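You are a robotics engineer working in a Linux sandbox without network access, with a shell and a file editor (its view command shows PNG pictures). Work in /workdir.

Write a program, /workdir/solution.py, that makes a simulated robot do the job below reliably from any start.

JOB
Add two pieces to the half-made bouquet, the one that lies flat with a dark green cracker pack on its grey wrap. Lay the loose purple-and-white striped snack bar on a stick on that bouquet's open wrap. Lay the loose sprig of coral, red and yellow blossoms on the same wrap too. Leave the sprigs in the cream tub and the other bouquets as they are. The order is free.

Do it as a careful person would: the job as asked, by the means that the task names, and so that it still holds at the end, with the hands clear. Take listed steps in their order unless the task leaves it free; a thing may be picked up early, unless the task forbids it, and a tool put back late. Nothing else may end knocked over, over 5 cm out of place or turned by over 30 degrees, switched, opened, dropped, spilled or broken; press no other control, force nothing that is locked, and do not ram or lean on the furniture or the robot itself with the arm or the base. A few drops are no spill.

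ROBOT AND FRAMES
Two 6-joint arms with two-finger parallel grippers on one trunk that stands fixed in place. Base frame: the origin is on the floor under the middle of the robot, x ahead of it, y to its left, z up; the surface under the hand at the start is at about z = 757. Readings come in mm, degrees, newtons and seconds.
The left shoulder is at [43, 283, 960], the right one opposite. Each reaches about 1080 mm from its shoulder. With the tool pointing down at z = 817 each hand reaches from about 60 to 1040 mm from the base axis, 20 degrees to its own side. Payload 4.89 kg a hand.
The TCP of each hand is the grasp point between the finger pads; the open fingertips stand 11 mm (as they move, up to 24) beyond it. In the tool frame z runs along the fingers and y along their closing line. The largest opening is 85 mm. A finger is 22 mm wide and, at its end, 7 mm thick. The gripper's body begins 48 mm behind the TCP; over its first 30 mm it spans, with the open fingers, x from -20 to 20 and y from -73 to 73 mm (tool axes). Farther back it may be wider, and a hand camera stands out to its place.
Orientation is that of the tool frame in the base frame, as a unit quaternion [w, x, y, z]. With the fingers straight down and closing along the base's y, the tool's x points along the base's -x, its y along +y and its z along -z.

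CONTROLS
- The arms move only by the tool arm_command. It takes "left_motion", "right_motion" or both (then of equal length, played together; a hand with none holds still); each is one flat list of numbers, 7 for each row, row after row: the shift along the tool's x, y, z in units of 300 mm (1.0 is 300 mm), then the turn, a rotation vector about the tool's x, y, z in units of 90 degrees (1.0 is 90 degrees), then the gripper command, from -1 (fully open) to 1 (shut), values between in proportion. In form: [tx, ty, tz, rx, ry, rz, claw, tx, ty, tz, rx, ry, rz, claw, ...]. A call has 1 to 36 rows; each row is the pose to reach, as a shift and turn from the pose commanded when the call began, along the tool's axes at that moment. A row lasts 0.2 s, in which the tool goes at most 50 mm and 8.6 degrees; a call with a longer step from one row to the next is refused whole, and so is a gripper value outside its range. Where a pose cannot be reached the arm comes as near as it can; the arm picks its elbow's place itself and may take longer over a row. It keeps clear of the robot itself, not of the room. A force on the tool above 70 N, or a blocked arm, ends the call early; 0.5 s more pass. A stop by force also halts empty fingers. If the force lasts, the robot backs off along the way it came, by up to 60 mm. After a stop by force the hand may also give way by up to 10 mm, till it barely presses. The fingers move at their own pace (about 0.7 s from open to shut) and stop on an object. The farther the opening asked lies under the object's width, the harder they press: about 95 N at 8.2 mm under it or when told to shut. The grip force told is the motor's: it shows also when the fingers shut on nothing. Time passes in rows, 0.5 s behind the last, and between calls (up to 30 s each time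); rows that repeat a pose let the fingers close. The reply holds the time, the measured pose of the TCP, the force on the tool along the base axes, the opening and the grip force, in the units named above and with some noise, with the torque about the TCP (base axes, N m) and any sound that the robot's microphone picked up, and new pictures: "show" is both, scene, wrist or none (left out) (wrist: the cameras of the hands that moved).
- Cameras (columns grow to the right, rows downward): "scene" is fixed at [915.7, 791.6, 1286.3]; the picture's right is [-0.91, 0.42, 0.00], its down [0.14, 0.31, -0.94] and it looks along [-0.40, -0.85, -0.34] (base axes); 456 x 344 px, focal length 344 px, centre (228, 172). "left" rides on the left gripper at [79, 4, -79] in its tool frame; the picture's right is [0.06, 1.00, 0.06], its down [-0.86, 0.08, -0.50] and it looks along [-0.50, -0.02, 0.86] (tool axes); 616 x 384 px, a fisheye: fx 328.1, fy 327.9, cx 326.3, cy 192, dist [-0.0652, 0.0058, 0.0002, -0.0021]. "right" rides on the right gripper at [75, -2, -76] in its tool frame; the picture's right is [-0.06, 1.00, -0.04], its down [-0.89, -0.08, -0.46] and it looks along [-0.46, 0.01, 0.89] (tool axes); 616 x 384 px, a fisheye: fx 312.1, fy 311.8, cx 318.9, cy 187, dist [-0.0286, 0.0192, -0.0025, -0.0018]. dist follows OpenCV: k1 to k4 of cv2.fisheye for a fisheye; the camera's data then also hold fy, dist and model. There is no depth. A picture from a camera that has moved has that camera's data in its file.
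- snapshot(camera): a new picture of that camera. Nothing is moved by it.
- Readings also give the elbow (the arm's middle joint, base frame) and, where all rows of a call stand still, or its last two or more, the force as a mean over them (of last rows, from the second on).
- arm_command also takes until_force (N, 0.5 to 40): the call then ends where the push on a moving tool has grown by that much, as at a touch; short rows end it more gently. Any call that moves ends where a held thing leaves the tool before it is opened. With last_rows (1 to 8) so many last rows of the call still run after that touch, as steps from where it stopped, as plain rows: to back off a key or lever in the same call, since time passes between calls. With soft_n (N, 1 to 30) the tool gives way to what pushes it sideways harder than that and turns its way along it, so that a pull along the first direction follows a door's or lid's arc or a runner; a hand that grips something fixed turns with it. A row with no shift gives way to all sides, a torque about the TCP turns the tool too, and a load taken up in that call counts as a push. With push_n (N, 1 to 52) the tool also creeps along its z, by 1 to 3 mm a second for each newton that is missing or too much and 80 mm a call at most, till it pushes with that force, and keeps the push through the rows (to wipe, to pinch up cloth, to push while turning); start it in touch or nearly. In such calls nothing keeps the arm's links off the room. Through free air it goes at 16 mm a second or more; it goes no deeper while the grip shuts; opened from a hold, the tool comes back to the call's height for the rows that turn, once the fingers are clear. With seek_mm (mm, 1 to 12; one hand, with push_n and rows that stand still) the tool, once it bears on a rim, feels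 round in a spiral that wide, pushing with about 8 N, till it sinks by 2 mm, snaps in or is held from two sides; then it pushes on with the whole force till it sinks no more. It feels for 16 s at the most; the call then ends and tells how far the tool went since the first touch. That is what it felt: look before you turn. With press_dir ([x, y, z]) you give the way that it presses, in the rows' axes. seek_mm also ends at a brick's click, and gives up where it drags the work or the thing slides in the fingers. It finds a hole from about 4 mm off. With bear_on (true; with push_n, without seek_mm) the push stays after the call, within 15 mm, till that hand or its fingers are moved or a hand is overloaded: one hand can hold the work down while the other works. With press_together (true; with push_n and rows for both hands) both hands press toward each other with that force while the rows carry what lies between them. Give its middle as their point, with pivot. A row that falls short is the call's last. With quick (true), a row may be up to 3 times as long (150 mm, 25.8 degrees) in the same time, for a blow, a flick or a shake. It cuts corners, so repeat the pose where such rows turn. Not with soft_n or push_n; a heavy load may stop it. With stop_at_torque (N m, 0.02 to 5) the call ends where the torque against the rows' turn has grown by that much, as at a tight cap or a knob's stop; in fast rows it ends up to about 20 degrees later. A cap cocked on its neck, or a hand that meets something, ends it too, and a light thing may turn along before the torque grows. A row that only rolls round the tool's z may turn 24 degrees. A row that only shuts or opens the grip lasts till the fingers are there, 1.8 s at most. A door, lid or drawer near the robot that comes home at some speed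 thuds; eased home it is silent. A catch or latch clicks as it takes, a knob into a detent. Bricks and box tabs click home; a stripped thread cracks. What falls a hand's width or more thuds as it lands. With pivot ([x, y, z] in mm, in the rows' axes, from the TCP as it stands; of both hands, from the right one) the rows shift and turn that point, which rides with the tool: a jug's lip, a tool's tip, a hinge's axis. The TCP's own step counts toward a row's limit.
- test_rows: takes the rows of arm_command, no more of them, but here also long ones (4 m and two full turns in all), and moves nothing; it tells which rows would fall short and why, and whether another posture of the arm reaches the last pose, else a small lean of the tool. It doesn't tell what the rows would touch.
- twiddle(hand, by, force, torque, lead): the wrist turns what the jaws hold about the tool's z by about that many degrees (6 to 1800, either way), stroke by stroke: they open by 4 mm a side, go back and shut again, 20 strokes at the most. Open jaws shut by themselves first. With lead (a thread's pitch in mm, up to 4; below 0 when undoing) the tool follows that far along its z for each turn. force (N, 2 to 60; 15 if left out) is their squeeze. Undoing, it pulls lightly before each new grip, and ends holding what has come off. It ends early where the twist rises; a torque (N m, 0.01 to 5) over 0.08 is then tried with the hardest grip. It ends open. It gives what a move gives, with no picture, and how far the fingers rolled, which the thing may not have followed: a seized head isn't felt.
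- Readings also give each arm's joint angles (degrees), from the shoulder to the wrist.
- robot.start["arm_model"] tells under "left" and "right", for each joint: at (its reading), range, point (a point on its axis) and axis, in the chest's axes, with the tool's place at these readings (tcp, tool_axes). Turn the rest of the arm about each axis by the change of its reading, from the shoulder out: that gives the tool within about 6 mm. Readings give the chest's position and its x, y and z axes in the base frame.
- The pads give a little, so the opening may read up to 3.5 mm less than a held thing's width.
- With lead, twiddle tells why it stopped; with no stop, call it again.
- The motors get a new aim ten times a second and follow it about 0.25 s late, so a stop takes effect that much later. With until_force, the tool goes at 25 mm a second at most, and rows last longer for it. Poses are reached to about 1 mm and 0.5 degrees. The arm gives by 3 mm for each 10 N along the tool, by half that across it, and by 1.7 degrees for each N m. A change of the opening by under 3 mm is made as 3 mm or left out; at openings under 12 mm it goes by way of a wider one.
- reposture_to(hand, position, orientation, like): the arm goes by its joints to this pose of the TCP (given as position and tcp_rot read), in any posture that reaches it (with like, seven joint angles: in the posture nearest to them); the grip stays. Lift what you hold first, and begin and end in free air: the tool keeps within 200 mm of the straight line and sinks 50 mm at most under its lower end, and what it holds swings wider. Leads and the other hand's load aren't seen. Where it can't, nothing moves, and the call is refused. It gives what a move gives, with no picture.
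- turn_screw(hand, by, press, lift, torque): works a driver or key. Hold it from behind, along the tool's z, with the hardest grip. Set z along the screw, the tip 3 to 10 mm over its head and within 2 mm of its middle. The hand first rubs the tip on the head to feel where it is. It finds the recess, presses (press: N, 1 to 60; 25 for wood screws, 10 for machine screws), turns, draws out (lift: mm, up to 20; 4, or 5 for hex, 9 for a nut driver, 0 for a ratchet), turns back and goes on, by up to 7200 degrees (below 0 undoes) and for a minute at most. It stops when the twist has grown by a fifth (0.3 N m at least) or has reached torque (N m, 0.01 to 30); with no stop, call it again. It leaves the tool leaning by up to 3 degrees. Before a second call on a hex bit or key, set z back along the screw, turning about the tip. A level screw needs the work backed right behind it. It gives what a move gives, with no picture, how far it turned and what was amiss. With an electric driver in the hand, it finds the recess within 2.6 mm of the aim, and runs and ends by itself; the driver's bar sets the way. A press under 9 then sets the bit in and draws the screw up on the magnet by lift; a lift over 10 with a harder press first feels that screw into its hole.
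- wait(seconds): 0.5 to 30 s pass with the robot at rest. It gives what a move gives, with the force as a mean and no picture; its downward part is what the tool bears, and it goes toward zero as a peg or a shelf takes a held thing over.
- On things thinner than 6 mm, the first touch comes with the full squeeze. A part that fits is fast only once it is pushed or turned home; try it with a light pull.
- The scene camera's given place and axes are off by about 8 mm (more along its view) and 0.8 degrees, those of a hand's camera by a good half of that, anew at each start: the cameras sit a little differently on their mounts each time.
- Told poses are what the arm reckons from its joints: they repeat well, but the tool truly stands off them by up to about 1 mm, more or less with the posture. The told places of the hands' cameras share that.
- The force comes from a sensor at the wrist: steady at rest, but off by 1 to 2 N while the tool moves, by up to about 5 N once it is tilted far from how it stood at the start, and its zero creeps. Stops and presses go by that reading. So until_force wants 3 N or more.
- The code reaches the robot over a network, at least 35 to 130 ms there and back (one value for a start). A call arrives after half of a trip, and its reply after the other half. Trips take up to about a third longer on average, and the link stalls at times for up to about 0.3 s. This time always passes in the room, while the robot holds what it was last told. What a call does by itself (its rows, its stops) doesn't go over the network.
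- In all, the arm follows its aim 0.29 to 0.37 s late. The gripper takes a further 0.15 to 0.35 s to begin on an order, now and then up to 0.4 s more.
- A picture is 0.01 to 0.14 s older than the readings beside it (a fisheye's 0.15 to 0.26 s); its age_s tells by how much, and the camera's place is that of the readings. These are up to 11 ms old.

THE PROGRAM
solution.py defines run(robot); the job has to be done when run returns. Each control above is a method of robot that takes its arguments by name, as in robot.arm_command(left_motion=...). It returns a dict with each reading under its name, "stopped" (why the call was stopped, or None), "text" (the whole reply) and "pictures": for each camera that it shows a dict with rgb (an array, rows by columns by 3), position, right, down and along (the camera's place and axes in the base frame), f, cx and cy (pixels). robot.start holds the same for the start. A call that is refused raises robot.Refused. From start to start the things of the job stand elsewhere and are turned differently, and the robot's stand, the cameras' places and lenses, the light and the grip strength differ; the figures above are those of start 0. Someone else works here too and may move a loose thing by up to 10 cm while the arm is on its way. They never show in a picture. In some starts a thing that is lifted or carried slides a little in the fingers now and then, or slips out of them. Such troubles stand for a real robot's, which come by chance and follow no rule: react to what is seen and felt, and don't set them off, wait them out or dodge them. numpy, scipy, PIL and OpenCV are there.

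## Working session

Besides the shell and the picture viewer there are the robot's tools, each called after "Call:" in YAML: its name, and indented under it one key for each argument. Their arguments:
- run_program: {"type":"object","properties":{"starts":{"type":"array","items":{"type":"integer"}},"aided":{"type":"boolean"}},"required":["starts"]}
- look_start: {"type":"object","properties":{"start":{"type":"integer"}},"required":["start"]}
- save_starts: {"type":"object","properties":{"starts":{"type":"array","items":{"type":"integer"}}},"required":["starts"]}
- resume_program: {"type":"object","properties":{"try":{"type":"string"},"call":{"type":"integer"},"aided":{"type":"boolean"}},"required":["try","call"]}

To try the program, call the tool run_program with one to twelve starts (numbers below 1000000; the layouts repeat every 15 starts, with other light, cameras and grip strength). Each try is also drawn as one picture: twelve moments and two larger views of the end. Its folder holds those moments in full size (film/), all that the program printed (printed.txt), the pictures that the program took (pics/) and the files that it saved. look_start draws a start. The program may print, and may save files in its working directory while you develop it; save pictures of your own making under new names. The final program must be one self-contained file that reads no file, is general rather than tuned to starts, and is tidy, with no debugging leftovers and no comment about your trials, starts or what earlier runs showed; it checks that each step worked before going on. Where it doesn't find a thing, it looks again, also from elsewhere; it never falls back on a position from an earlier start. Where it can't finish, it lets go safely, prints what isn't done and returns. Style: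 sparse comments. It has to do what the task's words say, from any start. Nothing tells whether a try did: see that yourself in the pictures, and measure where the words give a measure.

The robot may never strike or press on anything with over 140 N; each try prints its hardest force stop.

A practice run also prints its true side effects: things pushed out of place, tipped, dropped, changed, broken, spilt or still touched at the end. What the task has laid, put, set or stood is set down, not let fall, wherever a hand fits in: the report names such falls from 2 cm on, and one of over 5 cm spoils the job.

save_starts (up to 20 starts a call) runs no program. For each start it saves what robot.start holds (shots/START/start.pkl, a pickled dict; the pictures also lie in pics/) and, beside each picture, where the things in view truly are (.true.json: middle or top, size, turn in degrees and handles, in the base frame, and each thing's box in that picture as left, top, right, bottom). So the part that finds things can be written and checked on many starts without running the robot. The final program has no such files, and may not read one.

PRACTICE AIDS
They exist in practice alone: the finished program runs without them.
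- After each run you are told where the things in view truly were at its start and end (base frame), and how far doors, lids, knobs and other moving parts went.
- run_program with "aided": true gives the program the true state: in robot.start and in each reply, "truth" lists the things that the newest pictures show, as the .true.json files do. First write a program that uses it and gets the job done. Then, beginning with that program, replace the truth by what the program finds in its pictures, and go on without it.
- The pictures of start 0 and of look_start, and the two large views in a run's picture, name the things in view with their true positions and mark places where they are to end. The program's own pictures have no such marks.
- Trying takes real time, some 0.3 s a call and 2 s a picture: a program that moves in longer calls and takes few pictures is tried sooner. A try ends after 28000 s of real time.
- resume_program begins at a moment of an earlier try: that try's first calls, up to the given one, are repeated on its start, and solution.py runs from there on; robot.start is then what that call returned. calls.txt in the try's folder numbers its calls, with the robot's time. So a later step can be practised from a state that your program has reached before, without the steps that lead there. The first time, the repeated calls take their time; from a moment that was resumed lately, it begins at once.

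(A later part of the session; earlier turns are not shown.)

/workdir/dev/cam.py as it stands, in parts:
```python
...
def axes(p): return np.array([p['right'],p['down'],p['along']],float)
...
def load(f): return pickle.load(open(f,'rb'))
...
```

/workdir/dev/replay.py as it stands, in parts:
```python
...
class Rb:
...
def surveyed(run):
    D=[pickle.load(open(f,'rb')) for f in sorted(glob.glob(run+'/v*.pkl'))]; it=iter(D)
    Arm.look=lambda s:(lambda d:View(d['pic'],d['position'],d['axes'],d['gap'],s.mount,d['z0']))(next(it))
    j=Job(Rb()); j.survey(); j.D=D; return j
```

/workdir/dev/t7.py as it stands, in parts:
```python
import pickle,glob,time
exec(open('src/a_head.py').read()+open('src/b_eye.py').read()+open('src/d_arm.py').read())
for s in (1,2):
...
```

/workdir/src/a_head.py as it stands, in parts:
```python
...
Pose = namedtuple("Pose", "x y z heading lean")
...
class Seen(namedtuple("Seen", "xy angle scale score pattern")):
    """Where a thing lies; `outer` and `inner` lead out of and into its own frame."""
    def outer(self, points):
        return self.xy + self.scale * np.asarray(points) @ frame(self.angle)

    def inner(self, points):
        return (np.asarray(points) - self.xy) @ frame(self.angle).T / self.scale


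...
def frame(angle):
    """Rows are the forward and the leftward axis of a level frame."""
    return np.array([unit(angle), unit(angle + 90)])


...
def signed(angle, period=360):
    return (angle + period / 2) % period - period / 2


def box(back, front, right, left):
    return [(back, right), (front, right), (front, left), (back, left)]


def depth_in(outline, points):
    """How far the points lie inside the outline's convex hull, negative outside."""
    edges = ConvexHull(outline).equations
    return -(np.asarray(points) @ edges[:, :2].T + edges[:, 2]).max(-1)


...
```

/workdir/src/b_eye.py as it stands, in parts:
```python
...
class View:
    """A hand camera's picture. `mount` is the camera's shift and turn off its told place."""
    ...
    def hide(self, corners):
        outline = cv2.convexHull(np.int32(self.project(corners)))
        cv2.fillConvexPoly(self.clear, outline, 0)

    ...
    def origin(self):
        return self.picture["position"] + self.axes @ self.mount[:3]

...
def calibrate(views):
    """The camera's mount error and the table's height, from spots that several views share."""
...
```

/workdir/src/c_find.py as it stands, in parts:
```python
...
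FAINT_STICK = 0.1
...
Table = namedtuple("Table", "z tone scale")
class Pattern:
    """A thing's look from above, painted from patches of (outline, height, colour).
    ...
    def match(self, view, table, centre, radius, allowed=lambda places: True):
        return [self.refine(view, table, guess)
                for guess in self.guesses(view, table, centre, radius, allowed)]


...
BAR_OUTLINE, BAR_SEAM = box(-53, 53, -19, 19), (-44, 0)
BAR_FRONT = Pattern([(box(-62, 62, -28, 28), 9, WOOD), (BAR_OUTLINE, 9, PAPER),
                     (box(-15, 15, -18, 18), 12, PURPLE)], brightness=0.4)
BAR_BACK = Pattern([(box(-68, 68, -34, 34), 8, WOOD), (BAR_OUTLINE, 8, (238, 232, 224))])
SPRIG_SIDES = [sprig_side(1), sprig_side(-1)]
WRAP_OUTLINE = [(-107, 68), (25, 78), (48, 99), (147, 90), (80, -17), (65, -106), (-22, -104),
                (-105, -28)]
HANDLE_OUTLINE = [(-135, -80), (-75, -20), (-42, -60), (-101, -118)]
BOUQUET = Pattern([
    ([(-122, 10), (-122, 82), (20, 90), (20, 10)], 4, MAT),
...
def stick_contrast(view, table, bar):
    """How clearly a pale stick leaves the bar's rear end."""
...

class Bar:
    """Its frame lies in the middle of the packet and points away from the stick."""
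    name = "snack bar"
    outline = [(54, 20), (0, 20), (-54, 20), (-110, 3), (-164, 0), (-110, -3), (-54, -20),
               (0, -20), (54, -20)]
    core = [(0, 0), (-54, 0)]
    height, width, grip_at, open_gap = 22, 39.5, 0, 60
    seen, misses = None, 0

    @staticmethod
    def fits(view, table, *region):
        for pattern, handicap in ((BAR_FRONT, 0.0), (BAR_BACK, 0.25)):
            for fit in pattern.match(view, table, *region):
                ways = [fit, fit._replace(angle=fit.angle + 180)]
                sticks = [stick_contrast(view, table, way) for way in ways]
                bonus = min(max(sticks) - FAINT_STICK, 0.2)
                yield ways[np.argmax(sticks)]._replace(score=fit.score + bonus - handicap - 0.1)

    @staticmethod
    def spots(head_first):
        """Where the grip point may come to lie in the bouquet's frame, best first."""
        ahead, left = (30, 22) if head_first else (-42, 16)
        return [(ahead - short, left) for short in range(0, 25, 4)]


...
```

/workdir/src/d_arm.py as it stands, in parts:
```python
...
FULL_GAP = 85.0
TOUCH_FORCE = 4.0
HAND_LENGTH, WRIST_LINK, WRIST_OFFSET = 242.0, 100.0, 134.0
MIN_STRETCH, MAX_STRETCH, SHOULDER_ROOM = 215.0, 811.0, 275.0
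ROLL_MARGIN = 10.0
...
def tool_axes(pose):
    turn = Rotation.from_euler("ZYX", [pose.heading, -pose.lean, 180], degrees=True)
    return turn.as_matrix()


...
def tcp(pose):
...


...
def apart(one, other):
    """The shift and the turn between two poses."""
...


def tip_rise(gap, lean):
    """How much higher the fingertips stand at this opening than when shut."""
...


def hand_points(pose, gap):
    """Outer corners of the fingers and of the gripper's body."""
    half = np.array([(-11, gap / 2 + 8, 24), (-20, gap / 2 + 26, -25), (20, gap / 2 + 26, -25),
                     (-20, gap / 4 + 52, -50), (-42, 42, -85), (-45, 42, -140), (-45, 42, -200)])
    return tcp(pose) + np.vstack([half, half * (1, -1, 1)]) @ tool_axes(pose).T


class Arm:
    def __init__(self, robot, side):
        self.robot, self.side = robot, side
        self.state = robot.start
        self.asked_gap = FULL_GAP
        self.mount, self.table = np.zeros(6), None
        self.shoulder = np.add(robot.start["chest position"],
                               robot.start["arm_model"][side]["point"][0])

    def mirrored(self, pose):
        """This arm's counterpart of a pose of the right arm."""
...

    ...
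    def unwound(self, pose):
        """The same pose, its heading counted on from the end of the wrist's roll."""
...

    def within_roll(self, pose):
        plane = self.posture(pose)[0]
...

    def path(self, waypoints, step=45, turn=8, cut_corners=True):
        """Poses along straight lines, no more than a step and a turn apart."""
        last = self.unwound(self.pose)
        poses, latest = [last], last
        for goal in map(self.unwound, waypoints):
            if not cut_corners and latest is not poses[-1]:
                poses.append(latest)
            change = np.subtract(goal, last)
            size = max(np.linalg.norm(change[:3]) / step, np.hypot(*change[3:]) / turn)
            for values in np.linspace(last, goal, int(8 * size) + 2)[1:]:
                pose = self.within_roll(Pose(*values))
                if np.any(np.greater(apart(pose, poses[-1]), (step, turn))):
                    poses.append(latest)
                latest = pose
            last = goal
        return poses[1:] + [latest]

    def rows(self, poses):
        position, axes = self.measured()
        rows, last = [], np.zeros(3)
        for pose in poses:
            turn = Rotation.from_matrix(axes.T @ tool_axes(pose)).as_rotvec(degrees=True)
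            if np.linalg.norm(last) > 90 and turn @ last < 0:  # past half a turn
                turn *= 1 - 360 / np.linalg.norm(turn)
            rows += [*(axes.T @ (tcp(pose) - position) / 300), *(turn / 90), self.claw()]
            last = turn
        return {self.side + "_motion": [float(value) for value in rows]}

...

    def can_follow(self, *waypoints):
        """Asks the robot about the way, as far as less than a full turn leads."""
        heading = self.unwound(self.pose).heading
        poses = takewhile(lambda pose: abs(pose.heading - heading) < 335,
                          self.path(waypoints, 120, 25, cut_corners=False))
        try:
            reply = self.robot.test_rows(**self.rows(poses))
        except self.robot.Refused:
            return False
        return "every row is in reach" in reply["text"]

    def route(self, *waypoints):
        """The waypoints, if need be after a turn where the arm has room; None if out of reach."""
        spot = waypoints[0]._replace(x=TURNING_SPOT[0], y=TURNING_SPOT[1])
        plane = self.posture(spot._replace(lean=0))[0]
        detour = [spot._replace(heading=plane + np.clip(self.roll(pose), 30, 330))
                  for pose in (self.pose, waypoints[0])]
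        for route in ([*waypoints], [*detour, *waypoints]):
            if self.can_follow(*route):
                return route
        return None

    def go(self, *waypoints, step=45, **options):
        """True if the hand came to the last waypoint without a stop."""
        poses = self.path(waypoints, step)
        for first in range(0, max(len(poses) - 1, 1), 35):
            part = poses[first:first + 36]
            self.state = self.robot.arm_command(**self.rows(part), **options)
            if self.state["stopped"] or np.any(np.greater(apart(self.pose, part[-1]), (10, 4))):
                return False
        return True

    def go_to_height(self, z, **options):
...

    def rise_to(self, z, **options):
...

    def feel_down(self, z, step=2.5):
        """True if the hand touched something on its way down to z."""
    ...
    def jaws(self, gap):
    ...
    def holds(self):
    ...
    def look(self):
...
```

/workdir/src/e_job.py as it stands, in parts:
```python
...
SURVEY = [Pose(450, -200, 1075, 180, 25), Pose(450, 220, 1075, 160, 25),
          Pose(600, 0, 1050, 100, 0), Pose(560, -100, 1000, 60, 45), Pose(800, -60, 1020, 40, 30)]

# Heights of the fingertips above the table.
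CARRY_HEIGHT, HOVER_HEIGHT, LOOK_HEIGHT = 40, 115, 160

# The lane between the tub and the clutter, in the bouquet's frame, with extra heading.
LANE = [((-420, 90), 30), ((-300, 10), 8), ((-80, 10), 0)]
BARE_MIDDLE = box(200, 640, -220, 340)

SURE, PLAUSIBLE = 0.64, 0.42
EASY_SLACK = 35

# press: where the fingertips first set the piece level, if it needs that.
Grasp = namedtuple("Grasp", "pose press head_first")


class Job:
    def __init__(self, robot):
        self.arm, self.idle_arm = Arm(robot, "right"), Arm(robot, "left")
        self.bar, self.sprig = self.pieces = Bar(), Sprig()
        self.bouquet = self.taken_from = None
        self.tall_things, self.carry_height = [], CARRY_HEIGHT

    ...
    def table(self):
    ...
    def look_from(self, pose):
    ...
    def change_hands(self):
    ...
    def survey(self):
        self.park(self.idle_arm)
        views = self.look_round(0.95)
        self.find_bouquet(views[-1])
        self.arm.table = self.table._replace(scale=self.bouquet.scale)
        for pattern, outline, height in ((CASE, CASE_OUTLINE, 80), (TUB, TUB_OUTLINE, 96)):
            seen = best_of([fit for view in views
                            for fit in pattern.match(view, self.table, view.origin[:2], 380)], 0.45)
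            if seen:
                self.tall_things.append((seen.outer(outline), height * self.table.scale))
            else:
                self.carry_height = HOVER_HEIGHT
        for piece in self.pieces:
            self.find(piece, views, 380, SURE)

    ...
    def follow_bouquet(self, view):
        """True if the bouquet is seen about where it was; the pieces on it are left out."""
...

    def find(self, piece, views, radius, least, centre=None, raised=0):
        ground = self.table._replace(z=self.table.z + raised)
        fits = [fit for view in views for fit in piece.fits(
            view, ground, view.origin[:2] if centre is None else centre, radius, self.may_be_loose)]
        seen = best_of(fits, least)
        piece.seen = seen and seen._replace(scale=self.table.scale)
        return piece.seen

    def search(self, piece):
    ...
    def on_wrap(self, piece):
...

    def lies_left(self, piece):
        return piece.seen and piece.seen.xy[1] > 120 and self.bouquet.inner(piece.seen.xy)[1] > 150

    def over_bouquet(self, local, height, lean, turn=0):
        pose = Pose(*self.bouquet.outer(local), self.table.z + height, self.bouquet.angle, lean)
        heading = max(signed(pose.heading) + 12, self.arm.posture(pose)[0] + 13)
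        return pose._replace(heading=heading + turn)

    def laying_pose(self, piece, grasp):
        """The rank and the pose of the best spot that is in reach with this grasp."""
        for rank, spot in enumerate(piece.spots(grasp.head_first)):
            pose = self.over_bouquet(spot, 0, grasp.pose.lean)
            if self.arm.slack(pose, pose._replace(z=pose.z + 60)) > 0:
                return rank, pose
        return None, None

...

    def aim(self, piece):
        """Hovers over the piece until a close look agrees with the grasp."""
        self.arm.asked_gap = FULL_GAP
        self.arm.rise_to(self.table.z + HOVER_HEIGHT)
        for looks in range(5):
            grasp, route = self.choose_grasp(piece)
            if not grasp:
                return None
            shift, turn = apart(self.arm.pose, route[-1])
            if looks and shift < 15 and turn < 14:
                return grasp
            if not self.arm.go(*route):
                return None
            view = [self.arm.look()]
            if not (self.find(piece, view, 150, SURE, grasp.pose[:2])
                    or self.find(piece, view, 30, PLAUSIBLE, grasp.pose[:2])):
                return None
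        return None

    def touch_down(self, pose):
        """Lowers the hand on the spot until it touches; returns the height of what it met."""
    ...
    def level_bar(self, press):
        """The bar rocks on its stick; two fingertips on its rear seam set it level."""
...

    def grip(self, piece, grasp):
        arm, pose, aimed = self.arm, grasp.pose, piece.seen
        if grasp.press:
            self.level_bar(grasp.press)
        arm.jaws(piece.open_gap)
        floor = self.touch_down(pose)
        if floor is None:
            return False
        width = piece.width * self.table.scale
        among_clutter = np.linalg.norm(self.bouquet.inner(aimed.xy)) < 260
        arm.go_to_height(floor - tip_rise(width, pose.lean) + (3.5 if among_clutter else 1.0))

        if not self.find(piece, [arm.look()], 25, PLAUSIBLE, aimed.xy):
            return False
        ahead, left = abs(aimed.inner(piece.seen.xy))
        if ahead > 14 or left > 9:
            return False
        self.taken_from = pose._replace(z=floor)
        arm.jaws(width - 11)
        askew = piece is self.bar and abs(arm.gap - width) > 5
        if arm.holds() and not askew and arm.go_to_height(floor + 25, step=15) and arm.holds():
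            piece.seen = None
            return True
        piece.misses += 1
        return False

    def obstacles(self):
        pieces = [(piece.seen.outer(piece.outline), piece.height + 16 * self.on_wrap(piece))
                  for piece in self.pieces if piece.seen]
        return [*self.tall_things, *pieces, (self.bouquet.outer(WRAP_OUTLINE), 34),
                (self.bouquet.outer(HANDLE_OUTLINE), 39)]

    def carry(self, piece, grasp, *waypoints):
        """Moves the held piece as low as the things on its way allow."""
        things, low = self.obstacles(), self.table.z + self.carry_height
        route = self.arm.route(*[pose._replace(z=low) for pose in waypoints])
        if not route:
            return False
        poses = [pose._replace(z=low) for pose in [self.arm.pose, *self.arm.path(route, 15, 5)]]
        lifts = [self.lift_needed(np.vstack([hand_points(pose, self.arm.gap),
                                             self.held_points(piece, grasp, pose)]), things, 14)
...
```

Call:
resume_program:
  try: "023_start8"
  call: 123
  aided: true

```text
start 8: the program ran to its end; ended at 195 s after 21 calls; force stops 0; side effects: sprig coral is still touched; bouquet in work is still touched; picture: runs/025_start8/film.png
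truly, at the start (base frame, mm): coconut bar on a stick middle [369.0, 329.0, 671.0], turned -59.0 degrees; half-made bouquet middle [901.0, -117.0, 684.0], turned -34.0 degrees; coral blossom sprig middle [325.0, 153.0, 677.0], turned 60.0 degrees; sealed wafer carton middle [840.0, 355.0, 729.0], turned -114.0 degrees; pink play banknote middle [739.0, -192.0, 665.0], its own corners [[662.0, -190.0, 664.0], [685.0, -246.0, 664.0], [816.0, -193.0, 664.0], [793.0, -137.0, 664.0]], 100% lying open; lobed leaf sprig middle [773.0, -31.0, 721.0], turned -19.0 degrees; torn carton flap middle [759.0, 272.0, 665.0], turned -96.0 degrees; card trimming middle [597.0, -235.0, 666.0], turned 25.0 degrees; card trimming middle [603.0, -257.0, 666.0], turned -57.0 degrees; green film offcut middle [606.0, -263.0, 664.0], its own corners [[593.0, -243.0, 665.0], [594.0, -284.0, 664.0], [619.0, -284.0, 664.0], [618.0, -242.0, 664.0]], 100% lying open; card trimming middle [579.0, -244.0, 666.0], turned 61.0 degrees; card trimming middle [590.0, -269.0, 666.0], turned -26.0 degrees; card trimming middle [593.0, -286.0, 667.0], turned 10.0 degrees; beige film offcut middle [566.0, -266.0, 664.0], its own corners [[559.0, -253.0, 664.0], [560.0, -280.0, 664.0], [573.0, -280.0, 664.0], [572.0, -252.0, 664.0]], 100% lying open; card trimming middle [600.0, -317.0, 667.0], turned -7.0 degrees; piece of cardboard middle [788.0, 194.0, 665.0], turned -96.0 degrees
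truly, at the end (base frame, mm): coconut bar on a stick middle [848.0, -33.0, 671.0], turned 128.0 degrees; half-made bouquet middle [900.0, -117.0, 684.0], turned -34.0 degrees; coral blossom sprig middle [939.0, -138.0, 695.0], turned -164.0 degrees; spare owl topper middle [905.0, -222.0, 665.0], turned 6.0 degrees; short skewer middle [837.0, -121.0, 665.0], turned -170.0 degrees; half-hidden play banknote middle [991.0, -168.0, 664.0], its own corners [[918.0, -146.0, 664.0], [924.0, -206.0, 664.0], [1064.0, -191.0, 664.0], [1058.0, -131.0, 664.0]], 100% lying open; short skewer middle [812.0, -102.0, 665.0], turned -149.0 degrees; clear tape roll middle [882.0, -271.0, 670.0], turned -96.0 degrees; blue greeting topper middle [1018.0, -86.0, 667.0], turned 32.0 degrees; cracker pack middle [1049.0, -119.0, 668.0], turned 6.0 degrees; coconut bar bouquet middle [1066.0, -126.0, 815.0], turned -92.0 degrees; jasmine sprig middle [804.0, -12.0, 719.0], turned 12.0 degrees; small blue topper middle [980.0, 5.0, 664.0], turned 9.0 degrees; pink play banknote middle [739.0, -192.0, 665.0], its own corners [[662.0, -190.0, 664.0], [685.0, -246.0, 664.0], [816.0, -193.0, 664.0], [793.0, -137.0, 664.0]], 100% lying open; greeting topper on a stick middle [800.0, -294.0, 666.0], turned -30.0 degrees; lobed leaf sprig middle [773.0, -31.0, 721.0], turned -19.0 degrees
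0 z53 g15 [0 1 0] ('coc', 894, -83, 691, 125, 12) ('hal', 901, -117, 686, -34, 92)
40 z40 g15 [0 1 1] ('coc', 894, -83, 691, 125, 12) ('hal', 901, -117, 686, -34, 92)
 z30 g15 [0 0 1] ('coc', 894, -83, 691, 125, 12) ('hal', 901, -117, 686, -34, 92)
 z22 g15 [0 1 1] ('coc', 894, -83, 691, 125, 12) ('hal', 901, -117, 686, -34, 92)
 z18 g15 [0 0 1] ('coc', 894, -83, 691, 125, 12) ('hal', 901, -117, 686, -34, 92)
 z14 g15 [0 0 1] ('coc', 894, -83, 691, 125, 12) ('hal', 901, -117, 686, -34, 92)
 z12 g15 [0 0 1] ('coc', 894, -83, 691, 125, 12) ('hal', 901, -117, 685, -34, 92)
 z10 g15 [0 0 1] ('coc', 893, -82, 692, 126, 14) ('hal', 901, -117, 685, -33, 93)
 z8 g15 [0 0 1] ('coc', 892, -80, 693, 127, 12) ('hal', 900, -117, 684, -33, 90)
 z6 g15 [0 0 0] ('coc', 869, -59, 676, 142, 23) ('hal', 901, -117, 684, -34, 90)
touch z6 g15 [0 0 1] ('coc', 848, -33, 671, 128, 21) ('hal', 900, -117, 684, -34, 89)
```

```bash
cd /workdir && cat > dev/t14.py <<'E'
exec(open('/workdir/dev/replay.py').read())
P=[]
for run in ['023_start12','020_start8','019_start1','019_start4','020_start5','020_start11','019_start14','023_start1010']:
    fs=sorted(glob.glob('/workdir/runs/'+run+'/v*.pkl')); D=[pickle.load(open(f,'rb')) for f in fs]; m=np.zeros(6)
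    V=[View(d['pic'],d['position'],d['axes'],d['gap'],m,d['z0']) for d in D]
    m[:],z=calibrate(V[:5]); t=D[4]['truth']['half-made bouquet']; S=t['size'][2]/338
    bq=Seen(np.array(t['centre'][:2]),t['yaw']+47,S,1,None)
    W=[]
    for v in V:
        if bq.inner(v.origin[:2])[0]>-260 and v.picture['f']==V[0].picture['f'] and all(np.linalg.norm(v.origin-w.origin)>12 for w in W): W.append(v)
    F=[]
    for v in W:
        L=v.picture; g=cv2.createCLAHE(3,(4,4)).apply(cv2.cvtColor(L['rgb'],cv2.COLOR_RGB2GRAY))
        k,d=cv2.SIFT_create(contrastThreshold=0.015).detectAndCompute(g,cv2.erode(v.clear,np.ones((15,15),np.uint8)))
        u=cv2.fisheye.undistortPoints(np.float64([[p.pt for p in k]]),np.array([[L['f'],0,L['cx']],[0,L['fy'],L['cy']],[0,0,1]]),np.float64(L['dist']))[0]
        R=v.axes@Rotation.from_rotvec(m[3:],degrees=True).as_matrix()@v.axes.T@np.array([L['right'],L['down'],L['along']]).T
        r=np.c_[u,np.ones(len(u))]@R.T; F.append((v.origin,r/np.linalg.norm(r,axis=1,keepdims=True),d))
    for (o1,r1,d1),(o2,r2,d2) in combinations(F,2):
        if np.linalg.norm(o1-o2)<28: continue
        for a,b in cv2.BFMatcher().knnMatch(d1,d2,k=2):
            if a.distance<0.6*b.distance:
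                p,q=r1[a.queryIdx],r2[a.trainIdx]; n=np.cross(p,q); s=np.linalg.norm(n)
                if s<0.12: continue
                x=np.linalg.solve(np.c_[p,-q,n/s],o2-o1)
                if abs(x[2])<0.8 and min(x[:2])>30: X=o1+x[0]*p; P.append([*bq.inner(X[:2]),(X[2]-z)/S])
P=np.array(P); np.save('/workdir/dev/cloud.npy',P); print(len(P))
print('b\\a ',*['%4d'%a for a in range(-160,221,20)])
for b in range(160,-341,-20):
    row=[]
    for a in range(-160,221,20):
        h=np.sort(P[(abs(P[:,0]-a)<=10)&(abs(P[:,1]-b)<=10),2]); row.append('%4d'%h[-1-len(h)//25] if len(h) and h[-1-len(h)//25]>25 else '   .' if len(h) else '    ')
    print('%4d'%b,*row)
E
python3 dev/t14.py
```

```text
603
b\a  -160 -140 -120 -100  -80  -60  -40  -20    0   20   40   60   80  100  120  140  160  180  200  220
 160                  61   47                                       .    .    .             55    .     
 140                  61             72   85              .              .    .         .         .     
 120                                      66                        .    .    .    .    .    .    .     
 100                             .        75  107    .    .    .    .    .    .    .    .    .    .     
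  80                                                                          .    .    .    .    .    .
  60              .    .                             .    .                                             
  40              .                   .              .    .    .                                  .    .
  20         .    .    .                        .    .    .    .                   .    .               
   0         .    .                 275         .   27    .   25         .    .    .    .              .
 -20                             .  268         .    .    .   32    .    .    .    .    .    .    .     
 -40                             .    .    .    .    .         .    .    .    .  140    .  192          
 -60              .        35         .         .    .              .    .    .  115    .    .          
 -80             42                                       .         .    .       145                    
-100                                      27    .              .   99                                   
-120                        .    .    .    .    .    .    .                                             
-140                                       .    .    .         .                 119                    
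-160                                                                                                    
-180                                               104                                                  
-200                                  .                 191       220                                   
-220                                               134            204                                   
-240                                          139                                                       
-260                             .                                                                      
-280                                                                                                    
-300                                      99                                                            
-320                                                                                                    
-340                                                                                                    
```

```bash
cd /workdir && cat > dev/sub.py <<'E'
def sub(p, *pairs):
    s=open(p).read()
    for a,b in pairs:
        assert s.count(a)==1,(p,a,s.count(a))
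        s=s.replace(a,b)
    open(p,'w').write(s)
def between(p,a,b,new):
    s=open(p).read(); i=s.index(a); j=s.index(b,i) if b else len(s)
    open(p,'w').write(s[:i]+new+s[j:])
E
python3 - <<'E'
exec(open('dev/sub.py').read())
between('src/d_arm.py','def hand_points','class Arm','''def hand_points(pose, gap):
    """Outer corners of the fingers, the gripper's body and the camera."""
    half = np.array([(-11, gap / 2 + 8, 24), (11, gap / 2 + 8, 20), (-20, gap / 2 + 26, -25),
                     (20, gap / 2 + 26, -25), (-20, gap / 4 + 52, -50), (-42, 42, -85),
                     (-45, 42, -140), (-45, 42, -200), (105, 30, -75)])
    return tcp(pose) + np.vstack([half, half * (1, -1, 1)]) @ tool_axes(pose).T


''')
between('src/d_arm.py','    def path(','    def rows(','''    def line(self, waypoints, step, turn):
        """Evenly spaced poses on straight lines from the hand through the waypoints."""
        corners = np.array([self.unwound(pose) for pose in (self.pose, *waypoints)])
        for last, goal in zip(corners, corners[1:]):
            change = goal - last
            size = max(np.linalg.norm(change[:3]) / step, np.linalg.norm(change[3:]) / turn)
            yield from map(Pose._make, np.linspace(last, goal, int(size) + 2)[1:])

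    def path(self, waypoints, step):
        """One pose for each row of a command."""
        poses = [self.pose]
        latest = poses[0]
        for pose in map(self.within_roll, self.line(waypoints, step / 8, 1)):
            if np.any(np.greater(apart(pose, poses[-1]), (step, ROW_TURN))):
                poses.append(latest)
            latest = pose
        return poses[1:] + [latest]

''')
sub('src/d_arm.py',("self.path(waypoints, 120, 25, cut_corners=False))","map(self.within_roll, self.line(waypoints, 120, 25)))"),
("TOUCH_FORCE = 4.0\n","TOUCH_FORCE = 4.0\nROW_STEP, ROW_TURN = 45.0, 8.0\n"),("def go(self, *waypoints, step=45,","def go(self, *waypoints, step=ROW_STEP,"))

between('src/c_find.py','class Bar:',None,'''class Piece:
    """`height` and `width` are as it lies and as it is held; it is let go at `release_height`."""

    def __init__(self):
        self.seen, self.laid, self.failed_grasps = None, False, []


class Bar(Piece):
    """Its frame lies in the middle of the packet and points away from the stick."""
    name = "snack bar"
    outline = [*product((54, 0, -54), (20, -20)), *product(range(-164, -54, 27), (0,))]
    core = [(0, 0), (-54, 0)]
    height, width, grip_at, open_gap, release_height = 22, 39.5, 0, 60, 20

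    @staticmethod
    def fits(view, table, *region):
        for pattern, handicap in ((BAR_FRONT, 0.0), (BAR_BACK, 0.25)):
            for fit in pattern.match(view, table, *region):
                ways = [fit, fit._replace(angle=fit.angle + 180)]
                sticks = [stick_contrast(view, table, way) for way in ways]
                bonus = min(max(sticks) - FAINT_STICK, 0.2)
                yield ways[np.argmax(sticks)]._replace(score=fit.score + bonus - handicap - 0.1)

    @staticmethod
    def spots(head_first):
        """Where the grip point may come to lie in the bouquet's frame, best first."""
        if head_first:
            return [(ahead, 17) for ahead in range(28, 3, -4)]
        return [(ahead, 8) for ahead in range(-8, -41, -4)]


class Sprig(Piece):
    """Its frame points from the stem to the coral blossom."""
    name = "blossom sprig"
    outline = [(54, 0), (30, 33), (-15, 38), (-60, 20), (-60, -20), (-15, -38), (30, -33)]
    core = [(0, 0), (20, 0)]
    height, width, grip_at, open_gap, release_height = 34, 24, 8, 85, 16

    @staticmethod
    def fits(view, table, *region):
        return [fit for side in SPRIG_SIDES for fit in side.match(view, table, *region)]

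    @staticmethod
    def spots(head_first):
        return [((6 if head_first else 0) - short, -40) for short in range(0, 61, 4)]


''')
sub('src/c_find.py',('''BOUQUET = Pattern([''','''# The upright bouquets beside it, in the same frame.
NEIGHBOUR_OUTLINES = [[(68, -105), (105, -35), (200, 50), (400, 50), (400, -200), (110, -200)],
                      [(-55, -250), (-30, -170), (400, -150), (400, -600), (-55, -600)]]
BOUQUET = Pattern(['''))

J='src/e_job.py'
between(J,'# Heights of the fingertips','# press: where','''# Heights of the fingertips above the table.
CARRY_HEIGHT, HOVER_HEIGHT, LOOK_HEIGHT = 40, 115, 160
SAG = 16  # room under a held piece, which may slide in the fingers

# The lane that leads past the tub to the wrap, in the bouquet's frame.
LANE_END = (-80, -5)
LANE_ENTRIES = [LANE_END, (-220, -10), (-340, -20), (-340, 10), (-440, -15), (-450, 20)]

BARE_MIDDLE = box(200, 640, -220, 340)
MIDDLE_SPOTS = list(product((380, 450, 520), (-60, 20, 100)))

SURE, PLAUSIBLE = 0.64, 0.42
EASY_SLACK = 35

''')
sub(J,("self.tall_things, self.carry_height = [], CARRY_HEIGHT","self.tall_things, self.neighbours, self.carry_height = [], [], CARRY_HEIGHT"),
('''scale=self.bouquet.scale)
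        for pattern''','''scale=self.bouquet.scale)
        self.neighbours = [(self.bouquet.outer(outline), 400) for outline in NEIGHBOUR_OUTLINES]
        for pattern'''),
('''centre=None, raised=0):
        ground = self.table._replace(z=self.table.z + raised)
''','''centre=None):
        ground = self.table
        if centre is not None and depth_in(WRAP_OUTLINE, self.bouquet.inner(centre)) > 0:
            ground = ground._replace(z=ground.z + 14)
'''),
('''    def lies_left(self''','''    def done(self, piece):
        return piece.laid and self.on_wrap(piece)

    def lies_left(self'''),
("def over_bouquet(self, local, height, lean, turn=0):","def over_bouquet(self, local, height, lean):"),
("heading=heading + turn)","heading=heading)"))
between(J,'    def laying_pose','    def aim(','''    def laying_pose(self, piece, head_first, lean):
        """The rank and the pose of the best spot that is in reach."""
        for rank, spot in enumerate(piece.spots(head_first)):
            pose = self.over_bouquet(spot, 10, lean)
            if self.arm.slack(pose, pose._replace(z=pose.z + 60)) > 0:
                return rank, pose
        return None, None

    def lift_needed(self, points, things, margin):
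        """How far each set of points has to rise to clear the things by the margin."""
        lifts = [(self.table.z + height + margin - points[..., 2])
                 * (depth_in(outline, points[..., :2]) > -margin) for outline, height in things]
        return np.max(lifts, (0, -1), initial=0)

    def grasps(self, piece):
        """The ways to take the piece and lay it, each with a cost for being less than ideal."""
        seen, lays = piece.seen, self.arm.side == "right"
        for head_first, lean in product((True, False), (30, 36, 42, 48)):
            rank = self.laying_pose(piece, head_first, lean)[0] if lays else 0
            if rank is None:
                continue
            for skew, shift in product((0, -12, 12), (0, 14, -14)):
                heading = seen.angle + skew + (0 if head_first else 180)
                pose, press = (Pose(*seen.outer(local), self.table.z, heading, lean)
                               for local in ((piece.grip_at + shift, 0), BAR_SEAM))
                failures = sum(max(apart(pose, failed._replace(lean=lean))) < 8
                               for failed in piece.failed_grasps)
                yield (Grasp(pose, press if seen.pattern is BAR_FRONT else None, head_first),
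                       220 * (lays and not head_first) + 20 * abs(skew) + 5 * abs(shift)
                       + 5 * lean + 12 * rank + 50 * failures)

    def choose_grasp(self, piece):
        """The best grasp that is in reach and has room, and the route to hover over it."""
        arm, options = self.arm, []
        least_slack = EASY_SLACK if arm.side == "right" and self.lies_left(piece) else 0
        for grasp, cost in self.grasps(piece):
            poses = [pose for pose in (grasp.pose, grasp.press) if pose]
            stops = [pose._replace(z=pose.z + up) for up in (HOVER_HEIGHT, -14) for pose in poses]
            roll, slack = arm.roll(grasp.pose), arm.slack(*stops)
            hand = np.vstack([hand_points(pose, piece.open_gap) for pose in poses])
            blocked = self.lift_needed(hand, self.tall_things + self.neighbours, 4)
            if (slack >= least_slack and blocked < 100
                    and all(abs(signed(arm.roll(pose))) > ROLL_MARGIN for pose in poses)):
                cost += ((roll / 20) ** 2 + 0.3 * abs(roll - arm.roll(arm.pose))
                         + 4 * max(EASY_SLACK - slack, 0) + 30 * blocked)
                options.append((cost, grasp, stops))
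        for _, grasp, stops in sorted(options):
            route = arm.route(*stops)
            if route:
                return grasp, route[:1 - len(stops)]
        return None, None

''')
between(J,'    def grip(',None,'''    def grip(self, piece, grasp):
        """Feels for the ground, checks that the piece is between the jaws, and lifts it."""
        arm, pose, aimed = self.arm, grasp.pose, piece.seen
        if grasp.press:
            self.level_bar(grasp.press)
        arm.jaws(piece.open_gap)
        floor = self.touch_down(pose)
        if floor is None or floor > self.table.z + 30:
            piece.failed_grasps += [pose] * 2
            return False
        width = piece.width * self.table.scale
        among_clutter = np.linalg.norm(self.bouquet.inner(aimed.xy)) < 260
        arm.go_to_height(floor - tip_rise(width, pose.lean) + (3.5 if among_clutter else 1.0))

        if not self.find(piece, [arm.look()], 25, PLAUSIBLE, aimed.xy):
            return False
        ahead, left = abs(aimed.inner(piece.seen.xy))
        if ahead > 14 or left > 9:
            return False
        self.taken_from = pose._replace(z=floor)
        arm.jaws(width - 11)
        askew = piece is self.bar and abs(arm.gap - width) > 5
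        if arm.holds() and not askew and arm.go_to_height(floor + 25, step=15) and arm.holds():
            piece.seen, piece.laid = None, False
            return True
        piece.failed_grasps.append(pose)
        return False

    def obstacles(self):
        pieces = [(piece.seen.outer(piece.outline), piece.height + 16 * self.on_wrap(piece))
                  for piece in self.pieces if piece.seen]
        return [*self.tall_things, *pieces, (self.bouquet.outer(WRAP_OUTLINE), 34),
                (self.bouquet.outer(HANDLE_OUTLINE), 39)]

    def sweep(self, piece, grasp, poses):
        """The corners of the hand and of the held piece at each of the poses."""
        held = np.subtract(piece.outline, (piece.grip_at, 0)) * (1 if grasp.head_first else -1)
        shape = np.vstack([hand_points(Pose(0, 0, 0, 0, grasp.pose.lean), self.arm.gap),
                           np.insert(self.table.scale * held, 2, -SAG, axis=1)])
        poses = np.array(poses)
        turns = Rotation.from_euler("z", -poses[:, 3:4], degrees=True).as_matrix()
        return poses[:, None, :3] + shape @ turns

    def routes(self, entry, *rest):
        """Ways to the entry and on, which do their turning at different places."""
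        start, entry = self.arm.unwound(self.arm.pose), self.arm.unwound(entry)
        yield [entry, *rest]
        for x, y in [start[:2], entry[:2], *MIDDLE_SPOTS]:
            before, half, after = (self.arm.within_roll(entry._replace(x=x, y=y, heading=heading))
                                   for heading in np.linspace(start.heading, entry.heading, 3))
            yield [half, entry, *rest]
            yield [before, after, entry, *rest]

    def carry(self, piece, grasp, routes):
        """Takes the roomiest route, as low as the things on the way allow."""
        arm, things, low = self.arm, self.obstacles(), self.table.z + self.carry_height

        def level(poses):
            return [pose._replace(z=low) for pose in poses]

        def crowding(route):
            points = self.sweep(piece, grasp, level(arm.line(route, 25, 8)))
            return sum((2 + self.lift_needed(points, things + self.neighbours, margin)).sum()
                       / margin for margin in (12, 25, 50))

        route = next(filter(arm.can_follow, sorted(map(level, routes), key=crowding)), None)
        if not route:
            return False
        poses = level(arm.line(route, 15, 5))
        lifts = maximum_filter1d(self.lift_needed(self.sweep(piece, grasp, poses), things, 14), 9)
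        poses = [pose._replace(z=low + lift) for pose, lift in zip(poses, lifts)]
        return arm.rise_to(poses[0].z - 20) and arm.go(*poses) and arm.holds()

    def bring(self, piece, grasp):
        """Carries the piece over its spot on the wrap."""
        arm, lean = self.arm, grasp.pose.lean
        end = self.over_bouquet(LANE_END, 0, lean)
        routes = [route for entry in LANE_ENTRIES
                  for route in self.routes(self.over_bouquet(entry, 0, lean), end)]
        if not self.carry(piece, grasp, routes):
            return False
        for height in (0, HOVER_HEIGHT):
            if not arm.rise_to(self.table.z + height):
                return False
            view = arm.look()
            held = self.sweep(piece, grasp, [arm.pose])[0, -len(piece.outline):]
            view.hide(held + (0, 0, SAG + piece.height))
            if self.follow_bouquet(view):
                break
        spot = self.laying_pose(piece, grasp.head_first, lean)[1]
        return arm.holds() and spot and self.carry(piece, grasp, [[spot]])

    def free_spot(self, piece, grasp):
        """The pose in the table's bare middle that leaves the most room round the held piece."""
        def room(pose):
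            points = self.sweep(piece, grasp, [pose])[0, -len(piece.outline):, :2]
            nearest = max(depth_in(outline, points).max() for outline, _ in self.obstacles())
            return min(-nearest, depth_in(BARE_MIDDLE, points).min(), self.arm.slack(pose))

        held = self.arm.unwound(grasp.pose)
        return max((self.arm.within_roll(held._replace(x=x, y=y)) for x, y in MIDDLE_SPOTS),
                   key=room)

    def set_down(self, gap, lowest=-8):
        """Lowers what is held to that height, or until it touches, and lets go."""
        arm = self.arm
        if arm.pose.z < self.table.z + 50 or not arm.feel_down(self.table.z + 40, 5):
            arm.feel_down(self.table.z + lowest)
        for wider in (10, 20, FULL_GAP):  # rising between, so as not to drag the wrap along
            arm.jaws(min(arm.gap + wider, gap))
            arm.go_to_height(arm.pose.z + 6, step=4)
        arm.go_to_height(arm.pose.z + 40, step=15)

    def put_back(self):
        """Frees the hand, leaving what it holds where that was taken."""
        arm = self.arm
        if arm.holds() and apart(arm.pose, self.taken_from)[0] > 12:
            hover = self.taken_from._replace(z=self.table.z + HOVER_HEIGHT + SAG)
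            if np.linalg.norm(np.subtract(arm.pose[:2], hover[:2])) > 12 and arm.rise_to(hover.z):
                arm.go(*(arm.route(hover) or [arm.pose]))
            if arm.holds():
                self.set_down(70)
        if arm.asked_gap < 60:
            arm.jaws(60)

    def inspect(self, laid, where):
        """Looks where the pieces on the bouquet have come to rest."""
        self.arm.asked_gap = FULL_GAP
        self.arm.rise_to(self.table.z + HOVER_HEIGHT)
        view = self.look_from(self.over_bouquet((-90, 0), LOOK_HEIGHT, 40))
        for piece in self.pieces:
            if piece is laid or self.on_wrap(piece):
                centre = where if piece is laid else piece.seen.xy
                if not self.find(piece, [view], 110, SURE, centre):
                    self.find(piece, [view], 45, PLAUSIBLE, centre)
        self.follow_bouquet(view)

    def pass_over(self, piece):
        """The left hand sets the piece down within easy reach of the right one."""
        self.change_hands()
        grasp = self.aim(piece)
        if (grasp and self.grip(piece, grasp)
                and self.carry(piece, grasp, self.routes(self.free_spot(piece, grasp)))):
            self.set_down(piece.open_gap)
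        else:
            self.put_back()
        self.search(piece)
        self.change_hands()

    def attempt(self, piece):
        grasp = self.aim(piece)
        if not grasp:
            if self.lies_left(piece):
                self.pass_over(piece)
        elif self.grip(piece, grasp) and self.bring(piece, grasp):
            where = self.arm.pose[:2]
            self.set_down(piece.open_gap - 8, piece.release_height * self.table.scale)
            piece.laid = True
            self.inspect(piece, where)
        else:
            self.put_back()

    def withdraw(self):
        self.put_back()
        if self.table:
            self.arm.rise_to(self.table.z + LOOK_HEIGHT)
            self.arm.go(*(self.arm.route(self.arm.mirrored(SURVEY[-1])) or [self.arm.pose]))


def run(robot):
    job = Job(robot)
    try:
        job.survey()
        for piece in job.pieces * 3:
            for _ in range(4):
                if job.done(piece) or not (piece.seen or job.search(piece)) or job.done(piece):
                    break
                job.attempt(piece)
    except (GiveUp, robot.Refused) as reason:
        print("Stopped:", reason)
    job.withdraw()
    for piece in job.pieces:
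        if not job.on_wrap(piece):
            print(f"Not done: the {piece.name} was not seen on the bouquet's wrap.")
''')
sub('src/d_arm.py',("def can_follow(self, *waypoints):","def can_follow(self, waypoints):"),
('''        for route in ([*waypoints], [*detour, *waypoints]):
            if self.can_follow(*route):
                return route
        return None
''','''        return next(filter(self.can_follow, ([*waypoints], [*detour, *waypoints])), None)
'''))
E
cat > dev/t13.py <<'E'
exec(open('/workdir/dev/replay.py').read())
import copy
def load(s):
    c=f'/workdir/dev/job_{s}.pkl'
    run=sorted(glob.glob(f'/workdir/runs/0[12][90]_start{s}'))[-1]
    if not os.path.exists(c):
        j=surveyed(run); pickle.dump([tuple(j.table),tuple(j.bouquet)[:4],j.tall_things,tuple(j.bar.seen)[:4],tuple(j.sprig.seen)[:4]],open(c,'wb'))
    t,b,tall,bar,sp=pickle.load(open(c,'rb')); j=Job(Rb()); j.arm.table=j.idle_arm.table=Table(*t); j.bouquet=Seen(*b,BOUQUET); j.tall_things=tall
    j.neighbours=[(j.bouquet.outer(o),400) for o in NEIGHBOUR_OUTLINES]
    j.bar.seen=Seen(*bar,BAR_FRONT); j.sprig.seen=Seen(*sp,SPRIG_SIDES[0]); j.arm.go(SURVEY[-1]); return j
go=Arm.go; last=[]
def pg(s,*w,**k):
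    last[:]=s.path(w,45); return go(s,*w,**k)
Arm.go=pg
def plan(j,p):
    t=time.time(); g,r=j.choose_grasp(p); t1=time.time()-t
    if not g: return 'none'
    j.arm.go(g.pose._replace(z=g.pose.z+25));j.arm.jaws(p.width*j.table.scale-11);seen=p.seen;p.seen=None
    end=j.over_bouquet(LANE_END,0,g.pose.lean); t=time.time()
    j.carry(p,g,[r for e in LANE_ENTRIES for r in j.routes(j.over_bouquet(e,0,g.pose.lean),end)]); t2=time.time()-t
    P=j.sweep(p,g,last); H=P[:,-len(p.outline):]
    cl=[int(-depth_in(o,H[...,:2]).max()) for o,h in j.tall_things]
    rk,sp=j.laying_pose(p,g.head_first,g.pose.lean); Q=j.sweep(p,g,[sp]); nb=min(-depth_in(o,Q[...,:2]).max() for o,h in j.neighbours)
    return '%s l%d rk%d rows%d zmax%d clr%s nb%d %.1f/%.1fs'%('nat' if g.head_first else 'rev',g.pose.lean,rk,len(last),max(q.z for q in last)-j.table.z,cl,nb,t1,t2)
if __name__=='__main__':
    for s in map(int,sys.argv[1:]):
        j=load(s); print(s,plan(j,j.bar),'|',plan(j,j.sprig),flush=True)
E
(python3 dev/t13.py 0 1 2 3 4 5 6 7 > /tmp/a.txt 2>&1 & python3 dev/t13.py 8 9 10 11 12 13 14 > /tmp/b.txt 2>&1; wait); cat /tmp/a.txt /tmp/b.txt
```

```text
0 nat l30 rk0 rows37 zmax123 clr[29, 5] nb38 0.1/0.5s | rev l30 rk0 rows36 zmax69 clr[47, 48] nb24 0.0/0.5s
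1 nat l30 rk0 rows34 zmax112 clr[71, -12] nb28 0.1/0.6s | nat l30 rk0 rows14 zmax69 clr[47, 52] nb17 0.1/0.3s
2 rev l30 rk2 rows18 zmax127 clr[31, 8] nb31 0.1/0.4s | nat l36 rk0 rows19 zmax69 clr[68, 57] nb40 0.1/0.4s
3 nat l30 rk0 rows21 zmax69 clr[27, 48] nb38 0.1/0.5s | nat l30 rk0 rows40 zmax69 clr[99, 61] nb27 0.1/0.5s
4 nat l30 rk0 rows26 zmax101 clr[10, 40] nb30 0.1/0.5s | nat l30 rk0 rows12 zmax69 clr[80, 50] nb20 0.0/0.3s
5 none | nat l30 rk0 rows16 zmax69 clr[39, 50] nb21 0.0/0.4s
6 nat l36 rk0 rows26 zmax111 clr[7, 51] nb46 0.1/0.5s | rev l30 rk0 rows28 zmax69 clr[51, 52] nb25 0.0/0.4s
7 rev l30 rk0 rows21 zmax71 clr[36, 16] nb25 0.1/0.5s | nat l30 rk2 rows32 zmax125 clr[91, 12] nb36 0.0/0.4s
8 none | nat l30 rk0 rows35 zmax69 clr[48, 50] nb19 0.0/0.5s
9 rev l48 rk7 rows17 zmax127 clr[22, -7] nb45 0.0/0.4s | rev l48 rk9 rows24 zmax69 clr[30, 50] nb58 0.1/0.5s
10 nat l30 rk0 rows24 zmax69 clr[24, 57] nb40 0.1/0.5s | rev l30 rk0 rows28 zmax69 clr[57, 53] nb25 0.0/0.4s
11 nat l30 rk0 rows25 zmax69 clr[26, 22] nb32 0.1/0.5s | nat l30 rk0 rows35 zmax69 clr[63, 53] nb21 0.1/0.5s
12 rev l36 rk0 rows19 zmax69 clr[18, 23] nb23 0.1/0.4s | nat l30 rk0 rows19 zmax69 clr[25, 49] nb20 0.0/0.4s
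13 nat l30 rk0 rows41 zmax122 clr[37, 8] nb36 0.1/0.6s | nat l30 rk0 rows18 zmax69 clr[57, 56] nb26 0.0/0.4s
14 rev l30 rk0 rows27 zmax69 clr[42, 42] nb22 0.1/0.5s | nat l30 rk0 rows23 zmax69 clr[37, 49] nb18 0.0/0.4s
```

```bash
cd /workdir && python3 - <<'E'
exec(open('dev/sub.py').read())
J='src/e_job.py'
sub(J,('''            return sum((2 + self.lift_needed(points, things + self.neighbours, margin)).sum()
                       / margin for margin in (12, 25, 50))
''','''            near = [np.clip(depth_in(outline, points[..., :2]) + 55, 0, 70) / 15
                    * (points[..., 2] < self.table.z + height)
                    for outline, height in self.tall_things + self.neighbours]
            return np.sum(np.power(near, 4)) + np.sum(1 + self.lift_needed(points, things, 25) / 20)
'''),
("MIDDLE_SPOTS = list(product((380, 450, 520), (-60, 20, 100)))","MIDDLE_SPOTS = list(product((310, 380, 450, 520), (-110, -40, 30, 100)))"),
("(-440, -15), (-450, 20)]","(-440, -15), (-450, 20),\n                (-300, 30), (-380, 50)]"))
E
(python3 dev/t13.py 0 1 2 3 4 5 6 7 > /tmp/a.txt 2>&1 & python3 dev/t13.py 8 9 10 11 12 13 14 > /tmp/b.txt 2>&1; wait); cat /tmp/a.txt /tmp/b.txt | cut -c1-120
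```

```text
0 nat l30 rk0 rows36 zmax69 clr[31, 32] nb38 0.1/0.7s | rev l30 rk0 rows37 zmax69 clr[58, 40] nb24 0.0/0.6s
1 nat l30 rk0 rows32 zmax69 clr[41, 23] nb28 0.1/0.7s | nat l30 rk0 rows11 zmax69 clr[40, 44] nb17 0.0/0.5s
2 rev l30 rk2 rows27 zmax127 clr[31, 27] nb31 0.1/0.6s | nat l36 rk0 rows18 zmax69 clr[49, 57] nb40 0.1/0.5s
3 nat l30 rk0 rows18 zmax69 clr[34, 42] nb38 0.1/0.6s | nat l30 rk0 rows40 zmax69 clr[61, 54] nb27 0.1/0.6s
4 nat l30 rk0 rows25 zmax69 clr[20, 39] nb30 0.1/0.6s | nat l30 rk0 rows12 zmax69 clr[80, 50] nb20 0.1/0.5s
5 none | nat l30 rk0 rows14 zmax69 clr[65, 42] nb21 0.0/0.5s
6 nat l36 rk0 rows23 zmax69 clr[37, 26] nb46 0.1/0.6s | rev l30 rk0 rows27 zmax69 clr[50, 52] nb25 0.0/0.6s
7 rev l30 rk0 rows30 zmax125 clr[34, 8] nb25 0.1/0.6s | nat l30 rk2 rows32 zmax125 clr[91, 12] nb36 0.0/0.6s
8 none | nat l30 rk0 rows34 zmax69 clr[44, 50] nb19 0.0/0.6s
9 rev l48 rk7 rows28 zmax127 clr[13, -5] nb45 0.0/0.6s | rev l48 rk9 rows24 zmax69 clr[49, 41] nb58 0.1/0.6s
10 nat l30 rk0 rows23 zmax69 clr[47, 34] nb40 0.1/0.6s | rev l30 rk0 rows29 zmax69 clr[76, 46] nb25 0.0/0.6s
11 nat l30 rk0 rows24 zmax69 clr[24, 24] nb32 0.1/0.6s | nat l30 rk0 rows35 zmax69 clr[58, 53] nb21 0.0/0.6s
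12 rev l36 rk0 rows18 zmax69 clr[25, 32] nb23 0.1/0.6s | nat l30 rk0 rows19 zmax69 clr[41, 41] nb20 0.0/0.5s
13 nat l30 rk0 rows40 zmax69 clr[37, 28] nb36 0.1/0.9s | nat l30 rk0 rows18 zmax69 clr[81, 46] nb26 0.0/0.6s
14 rev l30 rk0 rows28 zmax69 clr[49, 37] nb22 0.1/0.6s | nat l30 rk0 rows24 zmax69 clr[41, 49] nb18 0.0/0.6s
```

```bash
cd /workdir && cat > /tmp/q.py <<'E'
__name__='x'
exec(open('/workdir/dev/t13.py').read())
for s in range(15):
    j=load(s); print(s,round(j.table.scale,2),int(j.bouquet.angle),[np.int32(j.bouquet.inner(o)).tolist() for o,h in j.tall_things])
for s in (2,9):
    j=load(s); plan(j,j.bar); print([(*map(int,j.bouquet.inner(np.array(p[:2]))),int(p.z-j.table.z),int(p.heading-j.bouquet.angle)) for p in last])
E
python3 /tmp/q.py | tr -d ' '
```

```text
00.9815[[[-521,-12],[-583,-165],[-489,-203],[-427,-51]],[[-246,93],[11,88],[14,279],[-242,284]]]
10.8625[[[-575,33],[-639,-122],[-543,-162],[-478,-7]],[[-239,94],[15,91],[18,280],[-237,283]]]
21.0117[[[-596,-28],[-553,-182],[-457,-156],[-500,-1]],[[-240,88],[13,88],[13,277],[-240,277]]]
30.9819[[[-641,0],[-600,-163],[-499,-138],[-539,24]],[[-239,98],[18,92],[23,282],[-233,289]]]
40.8921[[[-618,-51],[-559,-199],[-467,-162],[-526,-14]],[[-238,90],[12,87],[15,273],[-236,277]]]
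50.926[[[-531,-14],[-626,-156],[-538,-216],[-443,-73]],[[-240,89],[12,87],[14,274],[-238,277]]]
61.0116[[[-532,-9],[-605,-154],[-515,-200],[-441,-54]],[[-240,90],[10,87],[12,273],[-238,276]]]
70.9923[[[-636,-47],[-552,-185],[-466,-133],[-550,4]],[[11,235],[-240,224],[-232,37],[19,48]]]
80.8813[[[-481,-7],[-628,-74],[-587,-165],[-440,-99]],[[-239,90],[13,89],[14,277],[-238,279]]]
91.0225[[[-501,41],[-607,-77],[-533,-143],[-427,-24]],[[-237,88],[15,86],[16,273],[-236,275]]]
101.018[[[-585,-35],[-607,-195],[-508,-208],[-486,-49]],[[-238,97],[16,88],[22,277],[-231,285]]]
110.9120[[[-494,-19],[-643,-97],[-594,-190],[-446,-111]],[[-243,92],[12,89],[13,279],[-241,282]]]
120.8923[[[-513,-25],[-565,-173],[-473,-206],[-421,-58]],[[-238,88],[12,86],[14,273],[-237,275]]]
130.9616[[[-520,0],[-646,-104],[-581,-182],[-456,-78]],[[-240,91],[14,90],[14,280],[-240,280]]]
140.8712[[[-539,-67],[-617,-210],[-529,-258],[-451,-116]],[[-241,85],[11,90],[8,278],[-244,273]]]
[(-475,292,40,90),(-495,253,40,90),(-515,213,40,90),(-535,174,40,90),(-550,143,40,82),(-550,143,40,75),(-550,143,40,67),(-550,143,40,59),(-550,143,40,52),(-550,143,40,44),(-550,143,40,36),(-550,143,40,28),(-515,116,40,21),(-480,89,40,19),(-463,76,78,18),(-457,71,121,18),(-425,46,127,16),(-390,19,127,14),(-360,-4,105,13),(-354,-8,61,12),(-315,-18,64,11),(-272,-16,64,11),(-229,-13,64,11),(-185,-11,69,11),(-142,-8,69,11),(-99,-6,69,11),(-80,-4,69,11)]
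[(-483,251,40,86),(-518,273,40,86),(-554,295,40,86),(-582,312,40,78),(-582,312,40,71),(-582,312,40,63),(-582,312,40,55),(-582,312,40,48),(-582,312,40,40),(-567,292,40,32),(-541,256,40,30),(-515,221,40,27),(-489,185,40,25),(-466,154,48,23),(-442,120,63,21),(-437,113,106,20),(-414,82,127,18),(-389,47,127,16),(-363,11,127,14),(-345,-12,100,12),(-341,-18,56,12),(-301,-17,64,11),(-258,-15,64,11),(-214,-12,64,11),(-171,-10,69,11),(-128,-7,69,11),(-84,-5,69,11),(-80,-4,69,11)]
```

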